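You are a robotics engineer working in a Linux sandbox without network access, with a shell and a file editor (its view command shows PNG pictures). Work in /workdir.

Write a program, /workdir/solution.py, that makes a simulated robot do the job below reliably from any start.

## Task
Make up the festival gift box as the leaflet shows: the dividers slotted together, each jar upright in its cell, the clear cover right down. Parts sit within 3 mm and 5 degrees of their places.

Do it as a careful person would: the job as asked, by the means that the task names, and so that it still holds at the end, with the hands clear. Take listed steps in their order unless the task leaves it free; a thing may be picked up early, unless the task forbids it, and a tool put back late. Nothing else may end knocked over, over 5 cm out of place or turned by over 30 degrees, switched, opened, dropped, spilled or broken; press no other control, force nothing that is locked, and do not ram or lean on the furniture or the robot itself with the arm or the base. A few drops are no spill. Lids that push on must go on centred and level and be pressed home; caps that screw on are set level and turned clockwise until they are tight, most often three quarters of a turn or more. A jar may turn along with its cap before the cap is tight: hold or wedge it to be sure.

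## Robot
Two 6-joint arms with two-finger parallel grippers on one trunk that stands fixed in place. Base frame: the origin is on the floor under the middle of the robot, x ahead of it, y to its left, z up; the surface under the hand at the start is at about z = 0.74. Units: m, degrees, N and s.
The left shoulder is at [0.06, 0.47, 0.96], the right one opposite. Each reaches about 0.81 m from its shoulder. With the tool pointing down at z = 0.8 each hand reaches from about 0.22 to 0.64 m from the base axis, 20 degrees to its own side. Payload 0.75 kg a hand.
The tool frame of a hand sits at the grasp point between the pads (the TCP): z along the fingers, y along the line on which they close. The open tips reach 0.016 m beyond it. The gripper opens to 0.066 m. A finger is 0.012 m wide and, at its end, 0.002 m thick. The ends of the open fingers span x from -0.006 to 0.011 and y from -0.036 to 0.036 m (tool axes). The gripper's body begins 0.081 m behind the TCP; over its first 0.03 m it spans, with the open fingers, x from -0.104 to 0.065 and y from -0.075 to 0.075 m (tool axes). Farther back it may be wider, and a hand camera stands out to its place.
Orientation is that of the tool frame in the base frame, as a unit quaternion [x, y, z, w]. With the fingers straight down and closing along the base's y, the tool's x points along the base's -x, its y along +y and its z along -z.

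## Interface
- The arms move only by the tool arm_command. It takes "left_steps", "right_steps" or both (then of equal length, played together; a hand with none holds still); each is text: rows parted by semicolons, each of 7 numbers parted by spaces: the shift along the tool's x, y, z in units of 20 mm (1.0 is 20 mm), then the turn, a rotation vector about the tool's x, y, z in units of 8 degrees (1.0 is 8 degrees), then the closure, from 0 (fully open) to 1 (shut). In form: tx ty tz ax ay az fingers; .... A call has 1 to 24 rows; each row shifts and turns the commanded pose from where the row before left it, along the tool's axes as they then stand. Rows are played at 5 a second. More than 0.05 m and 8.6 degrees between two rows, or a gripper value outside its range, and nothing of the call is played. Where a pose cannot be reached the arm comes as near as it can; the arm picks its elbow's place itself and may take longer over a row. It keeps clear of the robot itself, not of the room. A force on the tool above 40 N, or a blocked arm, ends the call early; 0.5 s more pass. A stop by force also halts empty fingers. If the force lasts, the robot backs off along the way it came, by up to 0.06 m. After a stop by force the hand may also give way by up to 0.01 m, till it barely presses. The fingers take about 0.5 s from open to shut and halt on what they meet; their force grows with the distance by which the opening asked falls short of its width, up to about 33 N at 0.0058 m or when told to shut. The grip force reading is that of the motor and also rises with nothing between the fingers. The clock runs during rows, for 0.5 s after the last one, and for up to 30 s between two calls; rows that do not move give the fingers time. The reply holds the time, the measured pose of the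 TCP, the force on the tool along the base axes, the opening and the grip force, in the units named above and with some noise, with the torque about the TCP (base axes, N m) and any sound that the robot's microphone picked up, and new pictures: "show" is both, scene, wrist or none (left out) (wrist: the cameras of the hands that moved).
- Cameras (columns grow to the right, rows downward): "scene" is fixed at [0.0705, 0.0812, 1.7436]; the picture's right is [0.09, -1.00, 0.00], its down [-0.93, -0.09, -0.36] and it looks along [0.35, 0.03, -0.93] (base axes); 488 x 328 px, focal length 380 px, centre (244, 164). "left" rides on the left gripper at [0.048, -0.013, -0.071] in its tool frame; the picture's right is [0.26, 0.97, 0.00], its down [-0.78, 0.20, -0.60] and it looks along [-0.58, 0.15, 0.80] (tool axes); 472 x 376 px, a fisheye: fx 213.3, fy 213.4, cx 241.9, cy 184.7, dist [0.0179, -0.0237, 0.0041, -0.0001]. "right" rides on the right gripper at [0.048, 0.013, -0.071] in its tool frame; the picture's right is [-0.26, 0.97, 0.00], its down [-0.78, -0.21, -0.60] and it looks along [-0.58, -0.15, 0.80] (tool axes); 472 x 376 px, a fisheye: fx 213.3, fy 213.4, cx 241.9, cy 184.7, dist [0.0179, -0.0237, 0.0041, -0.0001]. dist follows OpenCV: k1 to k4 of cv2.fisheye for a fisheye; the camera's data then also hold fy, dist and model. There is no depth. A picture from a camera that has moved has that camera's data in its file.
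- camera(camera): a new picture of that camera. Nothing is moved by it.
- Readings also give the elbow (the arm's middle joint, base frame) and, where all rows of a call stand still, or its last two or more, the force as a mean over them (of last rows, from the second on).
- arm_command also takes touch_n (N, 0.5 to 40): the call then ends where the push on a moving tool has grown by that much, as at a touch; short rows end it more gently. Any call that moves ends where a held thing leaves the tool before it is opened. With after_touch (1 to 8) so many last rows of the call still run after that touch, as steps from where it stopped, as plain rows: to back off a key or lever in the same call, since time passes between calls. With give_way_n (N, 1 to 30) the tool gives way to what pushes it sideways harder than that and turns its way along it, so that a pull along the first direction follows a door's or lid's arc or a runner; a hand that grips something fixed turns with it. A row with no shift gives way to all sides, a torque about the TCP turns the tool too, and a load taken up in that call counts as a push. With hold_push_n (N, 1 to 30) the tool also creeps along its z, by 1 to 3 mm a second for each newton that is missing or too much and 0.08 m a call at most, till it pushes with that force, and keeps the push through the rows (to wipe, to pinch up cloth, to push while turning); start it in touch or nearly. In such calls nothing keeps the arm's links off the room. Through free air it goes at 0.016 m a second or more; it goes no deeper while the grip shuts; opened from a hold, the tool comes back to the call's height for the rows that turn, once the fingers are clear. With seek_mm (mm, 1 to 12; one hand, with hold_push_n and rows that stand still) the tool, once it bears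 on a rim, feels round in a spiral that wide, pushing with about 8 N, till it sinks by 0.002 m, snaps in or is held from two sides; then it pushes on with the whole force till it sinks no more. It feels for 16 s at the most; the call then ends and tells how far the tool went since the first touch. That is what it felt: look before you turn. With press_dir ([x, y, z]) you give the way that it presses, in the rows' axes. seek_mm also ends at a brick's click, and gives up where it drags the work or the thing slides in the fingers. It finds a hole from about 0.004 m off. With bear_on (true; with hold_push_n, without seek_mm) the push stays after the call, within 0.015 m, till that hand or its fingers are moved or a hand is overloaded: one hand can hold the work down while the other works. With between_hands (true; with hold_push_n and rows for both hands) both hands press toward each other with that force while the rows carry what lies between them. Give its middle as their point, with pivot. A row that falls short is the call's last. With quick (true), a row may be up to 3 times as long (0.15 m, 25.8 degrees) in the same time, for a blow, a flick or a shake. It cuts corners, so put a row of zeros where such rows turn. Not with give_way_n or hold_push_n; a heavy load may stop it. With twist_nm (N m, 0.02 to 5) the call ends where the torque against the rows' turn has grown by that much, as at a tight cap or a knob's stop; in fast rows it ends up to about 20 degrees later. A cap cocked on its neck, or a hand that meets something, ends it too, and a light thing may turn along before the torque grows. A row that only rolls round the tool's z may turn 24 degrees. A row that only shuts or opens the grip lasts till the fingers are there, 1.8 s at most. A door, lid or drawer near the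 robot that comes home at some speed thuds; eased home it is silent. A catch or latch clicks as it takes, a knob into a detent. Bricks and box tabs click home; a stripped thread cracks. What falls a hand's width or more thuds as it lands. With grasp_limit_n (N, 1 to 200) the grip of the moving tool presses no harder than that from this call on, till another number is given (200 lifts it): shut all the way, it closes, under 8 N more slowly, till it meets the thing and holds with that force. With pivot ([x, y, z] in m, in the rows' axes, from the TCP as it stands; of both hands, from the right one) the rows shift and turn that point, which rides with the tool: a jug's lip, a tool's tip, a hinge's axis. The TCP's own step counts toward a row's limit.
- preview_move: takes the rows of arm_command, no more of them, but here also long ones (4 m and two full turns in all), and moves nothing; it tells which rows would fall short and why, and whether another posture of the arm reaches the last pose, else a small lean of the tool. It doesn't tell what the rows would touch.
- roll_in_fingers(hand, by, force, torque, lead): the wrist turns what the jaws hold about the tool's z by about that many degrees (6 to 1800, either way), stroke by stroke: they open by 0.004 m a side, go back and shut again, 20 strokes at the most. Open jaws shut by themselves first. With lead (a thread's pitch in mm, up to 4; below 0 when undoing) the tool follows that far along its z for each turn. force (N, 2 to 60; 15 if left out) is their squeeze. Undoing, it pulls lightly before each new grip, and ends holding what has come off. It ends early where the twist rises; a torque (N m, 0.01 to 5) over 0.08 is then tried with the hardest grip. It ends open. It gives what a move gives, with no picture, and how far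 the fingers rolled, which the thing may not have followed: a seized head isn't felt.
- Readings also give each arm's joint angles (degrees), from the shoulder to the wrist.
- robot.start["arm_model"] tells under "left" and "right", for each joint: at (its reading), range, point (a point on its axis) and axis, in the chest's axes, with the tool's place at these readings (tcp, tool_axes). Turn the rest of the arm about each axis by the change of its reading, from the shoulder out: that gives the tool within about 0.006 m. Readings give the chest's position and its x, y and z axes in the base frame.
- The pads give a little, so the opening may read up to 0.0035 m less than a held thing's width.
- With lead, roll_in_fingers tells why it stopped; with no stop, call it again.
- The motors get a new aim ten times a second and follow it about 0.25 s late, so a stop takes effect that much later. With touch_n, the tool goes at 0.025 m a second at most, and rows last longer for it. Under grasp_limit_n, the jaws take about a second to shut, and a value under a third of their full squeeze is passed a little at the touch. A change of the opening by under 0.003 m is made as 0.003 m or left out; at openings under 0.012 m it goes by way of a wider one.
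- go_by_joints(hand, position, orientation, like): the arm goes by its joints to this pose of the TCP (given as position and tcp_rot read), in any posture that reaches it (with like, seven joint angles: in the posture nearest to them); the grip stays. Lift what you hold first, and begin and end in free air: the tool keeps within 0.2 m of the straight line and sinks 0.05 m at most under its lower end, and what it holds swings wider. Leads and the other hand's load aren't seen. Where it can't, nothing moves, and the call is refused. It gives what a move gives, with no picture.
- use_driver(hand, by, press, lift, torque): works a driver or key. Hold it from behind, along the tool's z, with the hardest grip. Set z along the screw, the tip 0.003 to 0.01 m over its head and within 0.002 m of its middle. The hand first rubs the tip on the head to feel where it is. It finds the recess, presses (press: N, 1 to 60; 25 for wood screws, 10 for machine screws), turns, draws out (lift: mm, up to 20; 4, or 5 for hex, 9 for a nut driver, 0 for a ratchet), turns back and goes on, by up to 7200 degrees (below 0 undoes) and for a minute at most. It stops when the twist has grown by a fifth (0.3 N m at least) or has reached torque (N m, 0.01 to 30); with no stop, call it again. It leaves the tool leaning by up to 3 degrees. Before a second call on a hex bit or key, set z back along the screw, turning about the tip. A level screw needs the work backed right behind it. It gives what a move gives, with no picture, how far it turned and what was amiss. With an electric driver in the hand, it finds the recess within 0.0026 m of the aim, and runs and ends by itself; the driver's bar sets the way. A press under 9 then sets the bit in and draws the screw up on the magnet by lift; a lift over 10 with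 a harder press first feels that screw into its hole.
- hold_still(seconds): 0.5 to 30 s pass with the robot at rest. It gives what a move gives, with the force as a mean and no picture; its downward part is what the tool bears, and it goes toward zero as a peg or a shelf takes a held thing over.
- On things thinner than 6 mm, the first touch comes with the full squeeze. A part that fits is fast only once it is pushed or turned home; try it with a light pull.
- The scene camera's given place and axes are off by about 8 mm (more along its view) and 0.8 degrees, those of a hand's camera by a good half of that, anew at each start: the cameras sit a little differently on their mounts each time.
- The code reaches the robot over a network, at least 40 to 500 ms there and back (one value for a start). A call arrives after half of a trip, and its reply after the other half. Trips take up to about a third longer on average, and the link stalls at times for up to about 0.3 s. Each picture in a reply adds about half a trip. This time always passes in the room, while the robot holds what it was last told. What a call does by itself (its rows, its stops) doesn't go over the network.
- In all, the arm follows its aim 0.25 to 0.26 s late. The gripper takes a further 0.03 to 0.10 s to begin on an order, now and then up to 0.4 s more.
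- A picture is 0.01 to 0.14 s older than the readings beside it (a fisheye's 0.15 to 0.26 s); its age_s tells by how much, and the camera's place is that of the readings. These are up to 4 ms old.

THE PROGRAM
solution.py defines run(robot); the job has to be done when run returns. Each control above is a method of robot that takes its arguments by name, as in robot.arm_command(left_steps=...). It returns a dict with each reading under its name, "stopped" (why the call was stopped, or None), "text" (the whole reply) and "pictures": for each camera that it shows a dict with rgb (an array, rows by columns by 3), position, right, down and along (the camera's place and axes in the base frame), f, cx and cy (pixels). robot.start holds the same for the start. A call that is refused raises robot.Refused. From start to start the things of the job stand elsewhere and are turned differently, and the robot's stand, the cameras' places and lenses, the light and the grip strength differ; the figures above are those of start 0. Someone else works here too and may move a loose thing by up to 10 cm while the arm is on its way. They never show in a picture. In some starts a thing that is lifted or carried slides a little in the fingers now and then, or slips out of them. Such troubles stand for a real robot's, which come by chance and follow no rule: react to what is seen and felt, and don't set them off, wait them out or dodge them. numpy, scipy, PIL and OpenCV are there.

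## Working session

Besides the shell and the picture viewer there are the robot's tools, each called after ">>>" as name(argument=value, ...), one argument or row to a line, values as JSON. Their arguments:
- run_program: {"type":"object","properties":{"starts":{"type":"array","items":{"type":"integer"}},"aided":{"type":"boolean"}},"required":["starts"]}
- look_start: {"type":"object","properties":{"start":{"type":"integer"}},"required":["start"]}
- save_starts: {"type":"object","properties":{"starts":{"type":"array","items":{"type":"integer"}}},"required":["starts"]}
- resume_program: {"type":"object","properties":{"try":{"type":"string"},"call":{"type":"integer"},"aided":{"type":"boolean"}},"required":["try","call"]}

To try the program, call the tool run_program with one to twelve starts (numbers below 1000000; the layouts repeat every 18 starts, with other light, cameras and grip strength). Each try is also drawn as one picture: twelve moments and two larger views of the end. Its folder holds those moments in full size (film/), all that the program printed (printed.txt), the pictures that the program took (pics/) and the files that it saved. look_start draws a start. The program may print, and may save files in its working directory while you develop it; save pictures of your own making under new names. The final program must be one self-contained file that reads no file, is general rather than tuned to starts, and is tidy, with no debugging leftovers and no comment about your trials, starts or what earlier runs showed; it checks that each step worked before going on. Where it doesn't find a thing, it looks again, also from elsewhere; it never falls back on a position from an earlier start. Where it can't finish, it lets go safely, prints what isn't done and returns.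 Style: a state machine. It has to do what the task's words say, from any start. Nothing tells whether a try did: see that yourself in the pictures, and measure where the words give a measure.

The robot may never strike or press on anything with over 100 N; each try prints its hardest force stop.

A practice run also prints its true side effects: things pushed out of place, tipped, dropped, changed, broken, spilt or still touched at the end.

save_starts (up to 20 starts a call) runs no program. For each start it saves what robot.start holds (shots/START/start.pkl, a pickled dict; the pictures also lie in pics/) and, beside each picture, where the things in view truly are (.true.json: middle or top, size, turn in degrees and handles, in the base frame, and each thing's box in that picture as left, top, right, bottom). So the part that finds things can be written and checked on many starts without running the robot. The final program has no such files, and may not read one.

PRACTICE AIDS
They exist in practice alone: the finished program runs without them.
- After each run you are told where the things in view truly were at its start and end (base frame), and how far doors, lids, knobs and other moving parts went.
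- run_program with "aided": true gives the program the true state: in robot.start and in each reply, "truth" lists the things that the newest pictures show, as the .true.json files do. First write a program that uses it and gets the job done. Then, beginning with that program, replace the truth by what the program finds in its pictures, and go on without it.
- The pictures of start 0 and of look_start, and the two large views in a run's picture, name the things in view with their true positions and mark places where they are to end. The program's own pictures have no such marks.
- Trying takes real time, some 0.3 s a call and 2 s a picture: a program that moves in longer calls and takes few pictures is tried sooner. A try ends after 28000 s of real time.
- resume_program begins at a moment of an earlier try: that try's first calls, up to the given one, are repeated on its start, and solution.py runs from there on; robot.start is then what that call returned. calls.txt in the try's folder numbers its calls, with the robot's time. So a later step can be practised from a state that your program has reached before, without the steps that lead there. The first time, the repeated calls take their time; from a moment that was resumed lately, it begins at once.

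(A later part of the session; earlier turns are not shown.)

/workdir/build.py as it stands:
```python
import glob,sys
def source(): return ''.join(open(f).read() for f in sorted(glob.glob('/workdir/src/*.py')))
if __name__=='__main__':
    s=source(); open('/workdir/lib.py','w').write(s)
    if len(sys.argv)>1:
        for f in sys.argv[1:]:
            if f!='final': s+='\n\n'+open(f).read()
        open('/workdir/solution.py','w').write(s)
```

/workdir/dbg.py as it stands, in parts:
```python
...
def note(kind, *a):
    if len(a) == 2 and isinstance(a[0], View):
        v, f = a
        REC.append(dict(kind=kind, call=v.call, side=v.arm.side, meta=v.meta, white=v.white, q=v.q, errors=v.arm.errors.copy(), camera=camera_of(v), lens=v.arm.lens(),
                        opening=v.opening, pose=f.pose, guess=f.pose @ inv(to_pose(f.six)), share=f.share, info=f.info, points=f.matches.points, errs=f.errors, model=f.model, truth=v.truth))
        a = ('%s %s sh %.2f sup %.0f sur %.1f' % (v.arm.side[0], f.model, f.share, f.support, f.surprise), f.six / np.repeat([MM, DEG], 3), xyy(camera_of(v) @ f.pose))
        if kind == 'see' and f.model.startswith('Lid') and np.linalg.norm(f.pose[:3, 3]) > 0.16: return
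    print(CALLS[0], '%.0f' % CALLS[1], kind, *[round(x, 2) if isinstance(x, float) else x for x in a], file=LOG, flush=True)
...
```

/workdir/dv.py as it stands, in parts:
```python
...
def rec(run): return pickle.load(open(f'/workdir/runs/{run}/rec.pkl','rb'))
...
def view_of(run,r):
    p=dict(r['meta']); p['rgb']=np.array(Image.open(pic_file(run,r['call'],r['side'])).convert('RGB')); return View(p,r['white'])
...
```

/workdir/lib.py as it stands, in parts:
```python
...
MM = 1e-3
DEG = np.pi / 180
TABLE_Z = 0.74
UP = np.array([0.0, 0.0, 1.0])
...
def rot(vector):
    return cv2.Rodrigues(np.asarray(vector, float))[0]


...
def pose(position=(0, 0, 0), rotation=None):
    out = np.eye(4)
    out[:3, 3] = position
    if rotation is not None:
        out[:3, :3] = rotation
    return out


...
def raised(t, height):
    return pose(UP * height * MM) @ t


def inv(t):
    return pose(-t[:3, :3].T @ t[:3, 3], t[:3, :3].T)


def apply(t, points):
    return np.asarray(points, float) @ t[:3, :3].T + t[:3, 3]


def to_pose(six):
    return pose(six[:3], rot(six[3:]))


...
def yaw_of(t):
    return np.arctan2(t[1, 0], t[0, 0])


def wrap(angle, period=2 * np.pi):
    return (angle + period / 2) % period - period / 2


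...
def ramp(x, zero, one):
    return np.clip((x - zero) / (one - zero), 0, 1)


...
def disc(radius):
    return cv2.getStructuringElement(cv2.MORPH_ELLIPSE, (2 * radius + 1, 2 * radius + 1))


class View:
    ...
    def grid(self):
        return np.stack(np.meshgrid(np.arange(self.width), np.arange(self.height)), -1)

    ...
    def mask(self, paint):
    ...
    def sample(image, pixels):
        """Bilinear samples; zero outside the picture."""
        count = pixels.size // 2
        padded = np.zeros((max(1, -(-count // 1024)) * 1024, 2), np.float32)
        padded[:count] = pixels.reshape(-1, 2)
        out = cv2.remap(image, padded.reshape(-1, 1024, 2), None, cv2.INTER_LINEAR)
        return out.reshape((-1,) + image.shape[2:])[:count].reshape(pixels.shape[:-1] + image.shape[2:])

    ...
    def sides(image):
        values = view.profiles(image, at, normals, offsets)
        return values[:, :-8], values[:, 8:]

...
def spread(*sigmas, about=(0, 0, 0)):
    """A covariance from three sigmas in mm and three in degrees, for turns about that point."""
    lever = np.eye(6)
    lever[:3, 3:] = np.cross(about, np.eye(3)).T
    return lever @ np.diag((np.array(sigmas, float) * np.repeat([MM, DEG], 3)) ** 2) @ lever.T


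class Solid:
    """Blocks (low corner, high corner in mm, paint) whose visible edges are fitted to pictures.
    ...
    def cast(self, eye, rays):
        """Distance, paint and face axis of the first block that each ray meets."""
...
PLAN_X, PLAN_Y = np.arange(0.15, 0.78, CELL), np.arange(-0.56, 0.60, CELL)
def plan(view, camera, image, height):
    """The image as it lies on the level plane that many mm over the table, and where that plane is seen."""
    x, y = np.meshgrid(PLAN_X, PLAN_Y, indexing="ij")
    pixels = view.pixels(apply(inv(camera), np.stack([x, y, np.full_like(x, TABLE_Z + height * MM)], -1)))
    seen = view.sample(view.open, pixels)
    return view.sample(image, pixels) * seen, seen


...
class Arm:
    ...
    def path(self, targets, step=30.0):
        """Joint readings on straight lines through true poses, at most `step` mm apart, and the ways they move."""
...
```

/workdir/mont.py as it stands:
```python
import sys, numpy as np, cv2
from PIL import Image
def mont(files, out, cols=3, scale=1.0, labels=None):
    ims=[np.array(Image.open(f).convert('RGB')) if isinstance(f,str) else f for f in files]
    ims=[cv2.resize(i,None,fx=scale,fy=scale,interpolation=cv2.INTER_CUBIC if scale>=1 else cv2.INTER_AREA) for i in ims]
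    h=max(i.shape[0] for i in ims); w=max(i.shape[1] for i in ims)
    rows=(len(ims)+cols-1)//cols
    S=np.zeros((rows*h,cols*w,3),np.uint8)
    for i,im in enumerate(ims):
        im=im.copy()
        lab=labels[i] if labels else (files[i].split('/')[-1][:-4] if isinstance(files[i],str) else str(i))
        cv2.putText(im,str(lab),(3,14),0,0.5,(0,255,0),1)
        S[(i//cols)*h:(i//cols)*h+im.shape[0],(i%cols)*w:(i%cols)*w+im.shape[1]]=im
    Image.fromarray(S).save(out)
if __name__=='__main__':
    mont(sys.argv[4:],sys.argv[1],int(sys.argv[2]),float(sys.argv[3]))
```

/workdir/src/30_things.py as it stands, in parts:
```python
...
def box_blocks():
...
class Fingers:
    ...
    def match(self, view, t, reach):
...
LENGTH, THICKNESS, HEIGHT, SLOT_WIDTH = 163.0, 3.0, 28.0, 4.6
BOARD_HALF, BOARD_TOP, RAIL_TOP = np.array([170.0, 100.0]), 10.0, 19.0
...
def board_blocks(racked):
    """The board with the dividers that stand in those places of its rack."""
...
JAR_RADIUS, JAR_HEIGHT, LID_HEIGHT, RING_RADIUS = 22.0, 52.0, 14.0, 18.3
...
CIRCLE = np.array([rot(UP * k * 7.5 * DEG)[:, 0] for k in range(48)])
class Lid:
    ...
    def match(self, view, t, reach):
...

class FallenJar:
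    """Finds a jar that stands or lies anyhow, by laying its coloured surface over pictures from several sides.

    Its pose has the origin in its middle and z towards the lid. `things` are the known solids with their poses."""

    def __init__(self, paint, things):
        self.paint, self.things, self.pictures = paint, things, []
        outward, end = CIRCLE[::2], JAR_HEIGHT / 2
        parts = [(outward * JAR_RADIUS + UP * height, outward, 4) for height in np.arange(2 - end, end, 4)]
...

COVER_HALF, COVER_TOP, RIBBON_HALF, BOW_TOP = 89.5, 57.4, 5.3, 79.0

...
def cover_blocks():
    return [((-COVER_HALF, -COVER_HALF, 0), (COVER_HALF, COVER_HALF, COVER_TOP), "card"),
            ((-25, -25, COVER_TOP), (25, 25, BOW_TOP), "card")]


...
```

View /workdir/v/a.png

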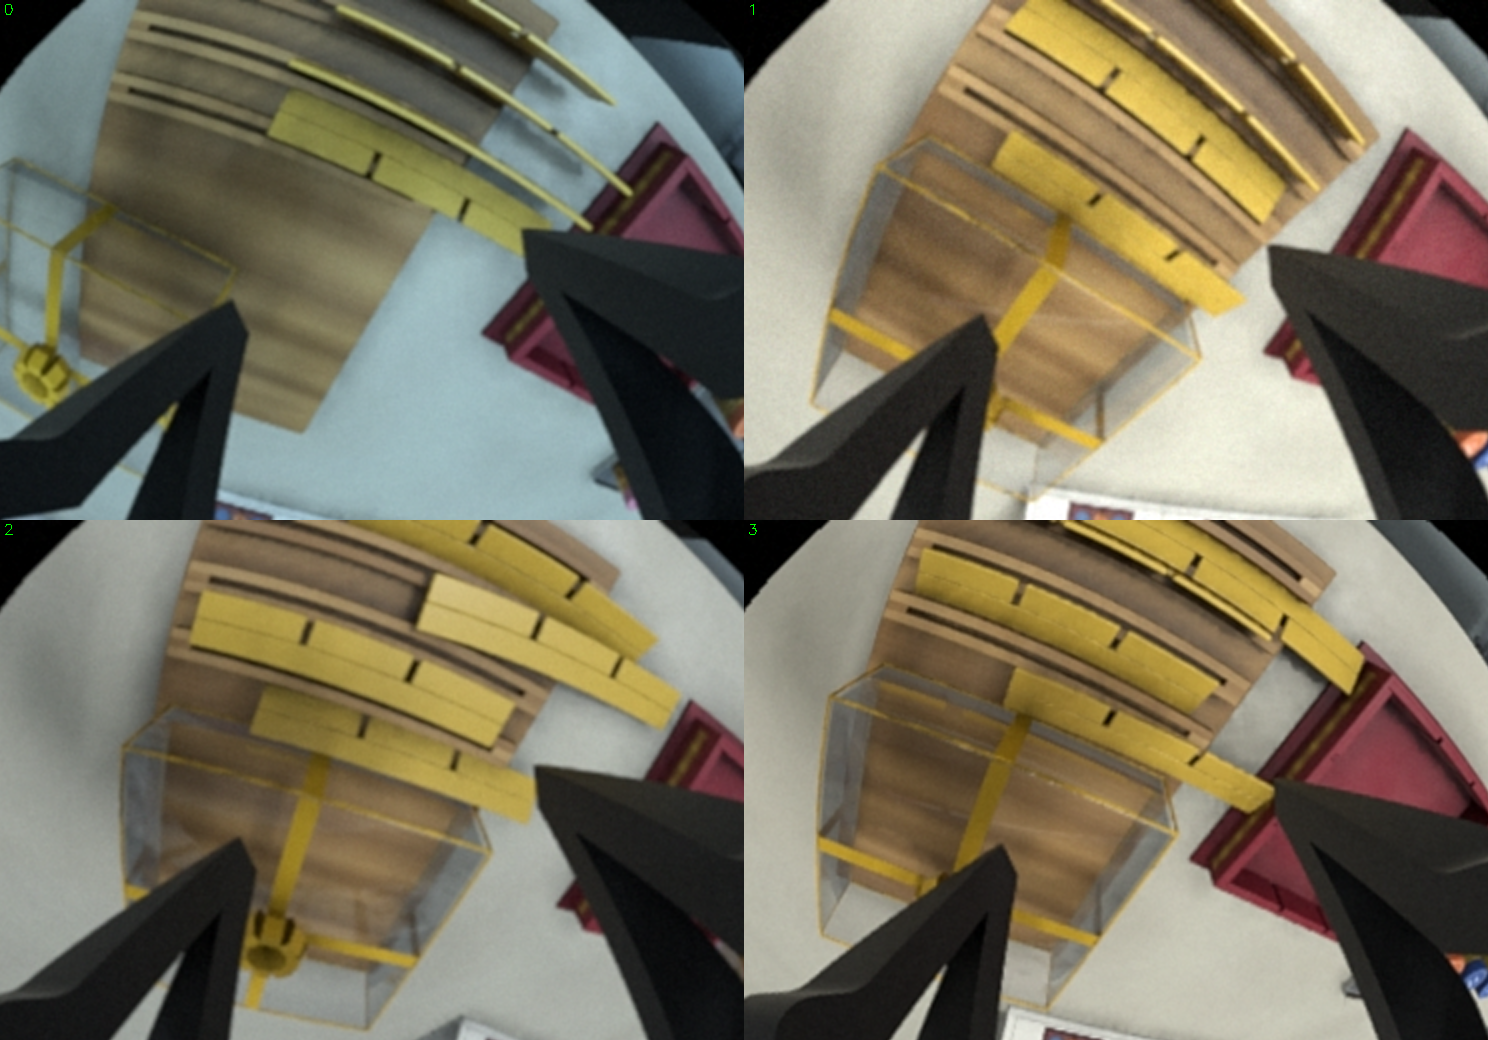

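```bash
cd /workdir && python3 - <<'EOF'
s=open('src/30_things.py').read()
a=s.index('class FallenJar:'); b=s.index('COVER_HALF, COVER_TOP, RIBBON_HALF')
s=s[:a]+s[b:]
open('src/30_things.py','w').write(s)
open('src/35_stray.py','w').write('''

# ---------------------------------------------------------------- finding what has fallen

class Stray:
    """Finds a thing that stands or lies anyhow, by laying its coloured skin over pictures from several sides.

    The skin is made of patches: points, normals as long as their share of the area, and the number of a colour.
    `things` are the solids that are known to be on the table, with their poses."""

    def __init__(self, patches, things):
        self.points = np.vstack([points for points, _, _ in patches]) * MM
        self.normals = np.vstack([normals + 0 * points for points, normals, _ in patches])
        self.colours = np.concatenate([np.full(len(points), colour) for points, _, colour in patches])
        self.things, self.pictures = things, []

    def masks(self, view):
        """For each colour its mask, its weight and the paints that look like it."""
        raise NotImplementedError

    def guesses(self):
        """Rough poses with their covariances."""
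        raise NotImplementedError

    def add(self, view, camera):
        """Takes in a picture. A colour that a known thing accounts for tells nothing of the stray one."""
        rays = view.rays(view.grid()[::2, ::2])
        depth, paints = np.full(rays.shape[:2], 9.0), np.full(rays.shape[:2], "", "U6")
        for solid, place in self.things:
            t = inv(place) @ camera
            distance, block, _ = solid.cast(t[:3, 3], rays.reshape(-1, 3) @ t[:3, :3].T)
            nearer = distance.reshape(depth.shape) < depth
            depth[nearer], paints[nearer] = distance[nearer.ravel()], solid.paints[block[nearer.ravel()]]

        def grown(image):
            return cv2.dilate(image.astype(np.float32).repeat(2, 0).repeat(2, 1), disc(2))

        masks = self.masks(view)
        pros = np.dstack([weight * mask * (1 - grown(np.isin(paints, alike))) for mask, weight, alike in masks])
        cons = np.dstack([(1 - mask) * view.open for mask, _, _ in masks])
        self.pictures.append((view, camera, pros, cons, -grown(-depth)))

    def votes(self, height):
        """The signs of the thing on the level plane that many mm over the table."""
        return np.mean([plan(view, camera, pros.sum(-1), height)[0] for view, camera, pros, _, _ in self.pictures], 0)

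    def rate(self, origins, rotations):
        """For each pose how much of the thing's colours it covers, and how well it suits the pictures (1 at best)."""
        turns, each = rotations.transpose(0, 2, 1), np.arange(len(self.points))
        points, normals = origins[:, None] + self.points @ turns, self.normals @ turns
        gain, loss, size = 0, 0, 1e-6
        for view, camera, pros, cons, depth in self.pictures:
            rays, pixels = camera[:3, 3] - points, view.pixels(apply(inv(camera), points))
            distance = np.linalg.norm(rays, axis=-1)
            areas = np.maximum((rays * normals).sum(-1), 0) / distance ** 3
            gain += (areas * view.sample(pros, pixels)[:, each, self.colours]).sum(1)
            exposed = distance < view.sample(depth, pixels)
            loss += (areas * exposed * view.sample(cons, pixels)[:, each, self.colours]).sum(1)
            size += areas.sum(1)
        sunk = ramp(TABLE_Z - points[..., 2].min(1), 2 * MM, 30 * MM)
        return gain - loss - sunk * size, (gain - loss) / np.maximum(gain + loss, 0.2 * size)

    def refine(self, place, covariance):
        """Score, rating and pose of the best guess round a place, by the cross-entropy method."""
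        random, mean = np.random.RandomState(0), np.zeros(6)
        for _ in range(10):
            guesses = random.multivariate_normal(mean, covariance, 100)
            rotations = place[:3, :3] @ Rotation.from_rotvec(guesses[:, 3:]).as_matrix()
            scores, ratings = self.rate(apply(place, guesses[:, :3]), rotations)
            best = np.argsort(-scores)[:14]
            mean, covariance = guesses[best].mean(0), 0.3 * covariance + np.cov(guesses[best].T)
        return scores[best].mean(), ratings[best].mean(), place @ to_pose(mean)

    def search(self):
        """The rating and the pose of the best find."""
        place = max((self.refine(*guess) for guess in self.guesses()), key=lambda find: find[0])[2]
        _, rating, place = self.refine(place, spread(3, 3, 3, 8, 3, 3))
        note("fallen", getattr(self, "paint", "gold"), rating, place[:3, 3] / MM, place[:3, 2])
        return rating, place


class StrayJar(Stray):
    """Its pose has the origin in its middle and z towards the lid."""

    def __init__(self, paint, things):
        outward, end = CIRCLE[::2], JAR_HEIGHT / 2
        patches = [(outward * JAR_RADIUS + UP * height, outward, int(height < end - LID_HEIGHT))
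                   for height in np.arange(2 - end, end, 4)]
        patches += [(outward * radius + UP * side * end, UP * side * radius / JAR_RADIUS, int(side < 0))
                    for radius in (4, 8, 12, 16, 20) for side in (1, -1)]
        super().__init__(patches, things)
        self.paint = paint

    def masks(self, view):
        lid, body = (cv2.morphologyEx(view.mask(paint), cv2.MORPH_CLOSE, disc(2)) for paint in (self.paint, "card"))
        lid = cv2.morphologyEx(np.maximum(lid, binary_fill_holes(lid > 0.5)), cv2.MORPH_OPEN, disc(1))
        return (lid, 1.0, [self.paint]), (body * (1 - lid), 0.5, ["card", "gold", "wood", "orange"])

    def guesses(self):
        heights = np.arange(20, 100, 10)
        votes = np.array([cv2.GaussianBlur(self.votes(height), (0, 0), 5) for height in heights])
        for _ in range(3):
            k, i, j = np.unravel_index(votes.argmax(), votes.shape)
            votes[:, max(i - 14, 0):i + 14, max(j - 14, 0):j + 14] = 0
            for turn in [(0, 0, 0), (2, 0, 0), (1, 0, 0), (-1, 0, 0), (0, 1, 0), (0, -1, 0)]:
                yield (pose((PLAN_X[i], PLAN_Y[j], TABLE_Z + heights[k] * MM), rot(np.array(turn) * 90 * DEG)),
                       spread(10, 10, 10, 28, 28, 0))


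class StrayDivider(Stray):
    """Its pose has the origin in its middle."""

    def __init__(self, things):
        along, up = np.linspace(-0.497, 0.497, 240), np.arange(240) * 0.618 % 1 - 0.5
        faces = np.c_[along * LENGTH, 0 * along, up * HEIGHT]
        edges = faces[::6] * [1, 0, 0]
        patches = [(faces + np.array([0, side, 0]) * THICKNESS / 2, np.array([0, side, 0]), 0) for side in (1, -1)]
        patches += [(edges + UP * side * HEIGHT / 2, UP * side * 6 * THICKNESS / HEIGHT, 0) for side in (1, -1)]
        super().__init__(patches, things)

    def masks(self, view):
        return [(view.mask("gold"), 1.0, ["card", "gold"])] * 2

    def guesses(self):
        def shape(x, y):
            return (np.abs(x) < LENGTH / 2) * (1.0 * (np.abs(y) < 8) - 1.0 * (np.abs(np.abs(y) - 28) < 6))

        for height in (10, 22, 34, 46):
            place = raised(search(self.votes(height), shape, 90, np.arange(0, 180, 4) * DEG)[1], height)
            for roll in (0, 50, 90, 130):
                yield place @ pose(rotation=rot([roll * DEG, 0, 0])), spread(10, 5, 5, 18, 3, 3)
''')
EOF
python3 build.py; cat > fd.py <<'EOF'
import sys,re,os,ast
from dv import *
def cases(run):
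    R=rec(run); by={}
    for r in R: by[r['call']]=r
    calls=sorted(by); out=[]
    for l in open(f'runs/{run}/log.txt'):
        m=re.match(r'(\d+) \d+ DDROP (\d)',l)
        if not m: continue
        c,n=int(m[1]),int(m[2]); cs=[x for x in calls if x<=c][-3:]; old=[r for r in R if r['call']<=c]
        def last(kind):
            for r in old[::-1]:
                if r['model'].startswith(kind) and r['share']>0.5: return r['camera']@r['pose']
        board=last('Solid:wood'); T=[t for t in by[cs[-1]]['truth'] if 'card' in t['name']]
        tb=[t for r in old for t in r['truth'] or [] if 'board' in t['name']][-1]; shift=board[:3,3]*[1,1,0]-np.r_[tb['centre'][:2],0]
        things=[(Solid(box_blocks()),last('Packed')),(Solid([((*-BOARD_HALF,0),(*BOARD_HALF,BOARD_TOP),'wood')]+board_blocks(range(n+1,4))[1:]),board),(Solid(cover_blocks()),last('Cover'))]
        out.append((run,n,[by[x] for x in cs],things,[(np.array(t['centre'])+shift,t['yaw'],t['tilt']) for t in T]))
    return out
def one(case):
    run,n,rs,things,T=case; F=StrayDivider(things); t0=time.time()
    for r in rs: F.add(view_of(run,r),r['camera'])
    rating,p=F.search(); k=np.argmin([np.linalg.norm(p[:3,3]-t[0]) for t in T]); t=T[k]
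    print(run,n,'which',k,'rating %.2f'%rating,'err',(p[:3,3]-t[0])/MM,'yaw %.1f'%np.degrees(wrap(yaw_of(p)-t[1]*DEG,np.pi)),'tilt %.0f true %d'%(np.degrees(np.arccos(abs(p[2,2]))),min(t[2],180-t[2])),'pitch %.1f'%np.degrees(p[2,0]),'%.1fs'%(time.time()-t0),flush=True)
if __name__=='__main__':
    from multiprocessing import Pool
    C=[c for run in sorted(glob.glob('runs/029_*')) for c in cases(os.path.basename(run))]
    with Pool(2) as p: p.map(one,C)
EOF
OMP_NUM_THREADS=1 python3 fd.py | sort
```

```text
029_start1 0 which 0 rating 0.55 err [ 0.48 -1.67  0.5 ] yaw 1.3 tilt 4 true 9 pitch -3.3 5.8s
029_start1 1 which 0 rating 0.64 err [ 0.21 -2.81  1.37] yaw 1.5 tilt 6 true 3 pitch -3.3 5.8s
029_start1 2 which 2 rating 1.00 err [-1.04 -1.19 -8.21] yaw 1.7 tilt 86 true 62 pitch 0.3 5.7s
029_start1 3 which 3 rating 0.93 err [-0.22 -2.93 -0.62] yaw 1.2 tilt 70 true 67 pitch -0.3 5.7s
029_start14 0 which 0 rating 0.59 err [ 1.04 -0.8   0.71] yaw -0.7 tilt 3 true 0 pitch 0.1 5.9s
029_start14 1 which 1 rating 0.53 err [-0.01 -1.18  1.49] yaw 0.3 tilt 3 true 0 pitch -0.0 5.9s
029_start14 2 which 3 rating 0.99 err [-37.94  21.76 -19.75] yaw 1.1 tilt 73 true 0 pitch -0.0 5.8s
029_start14 3 which 3 rating 0.88 err [  1.12  -2.09 -12.24] yaw -0.1 tilt 82 true 62 pitch -1.8 6.0s
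029_start17 0 which 0 rating 0.84 err [-1.53 -2.98 -5.02] yaw -1.3 tilt 59 true 54 pitch 0.5 6.0s
029_start17 1 which 1 rating 0.63 err [-10.09  31.07  19.43] yaw 0.4 tilt 66 true 2 pitch -0.5 5.8s
029_start17 2 which 2 rating 0.97 err [ 0.03 -0.31 -6.17] yaw 0.7 tilt 72 true 62 pitch 0.2 5.7s
029_start17 3 which 0 rating 0.75 err [ 2.74 -5.91  7.07] yaw 3.5 tilt 71 true 64 pitch -5.6 5.8s
029_start6 0 which 0 rating 0.90 err [-0.25 -3.43  0.49] yaw 0.3 tilt 68 true 62 pitch 0.0 5.7s
029_start6 1 which 0 rating 0.79 err [1.41 1.37 8.7 ] yaw -2.9 tilt 81 true 63 pitch 5.4 5.7s
029_start6 2 which 2 rating 0.99 err [-1.66 -1.92 -5.08] yaw 1.0 tilt 59 true 90 pitch 0.6 5.7s
029_start6 3 which 0 rating 0.79 err [ 6.01 -0.65 13.16] yaw -5.8 tilt 87 true 64 pitch 10.3 5.8s
```

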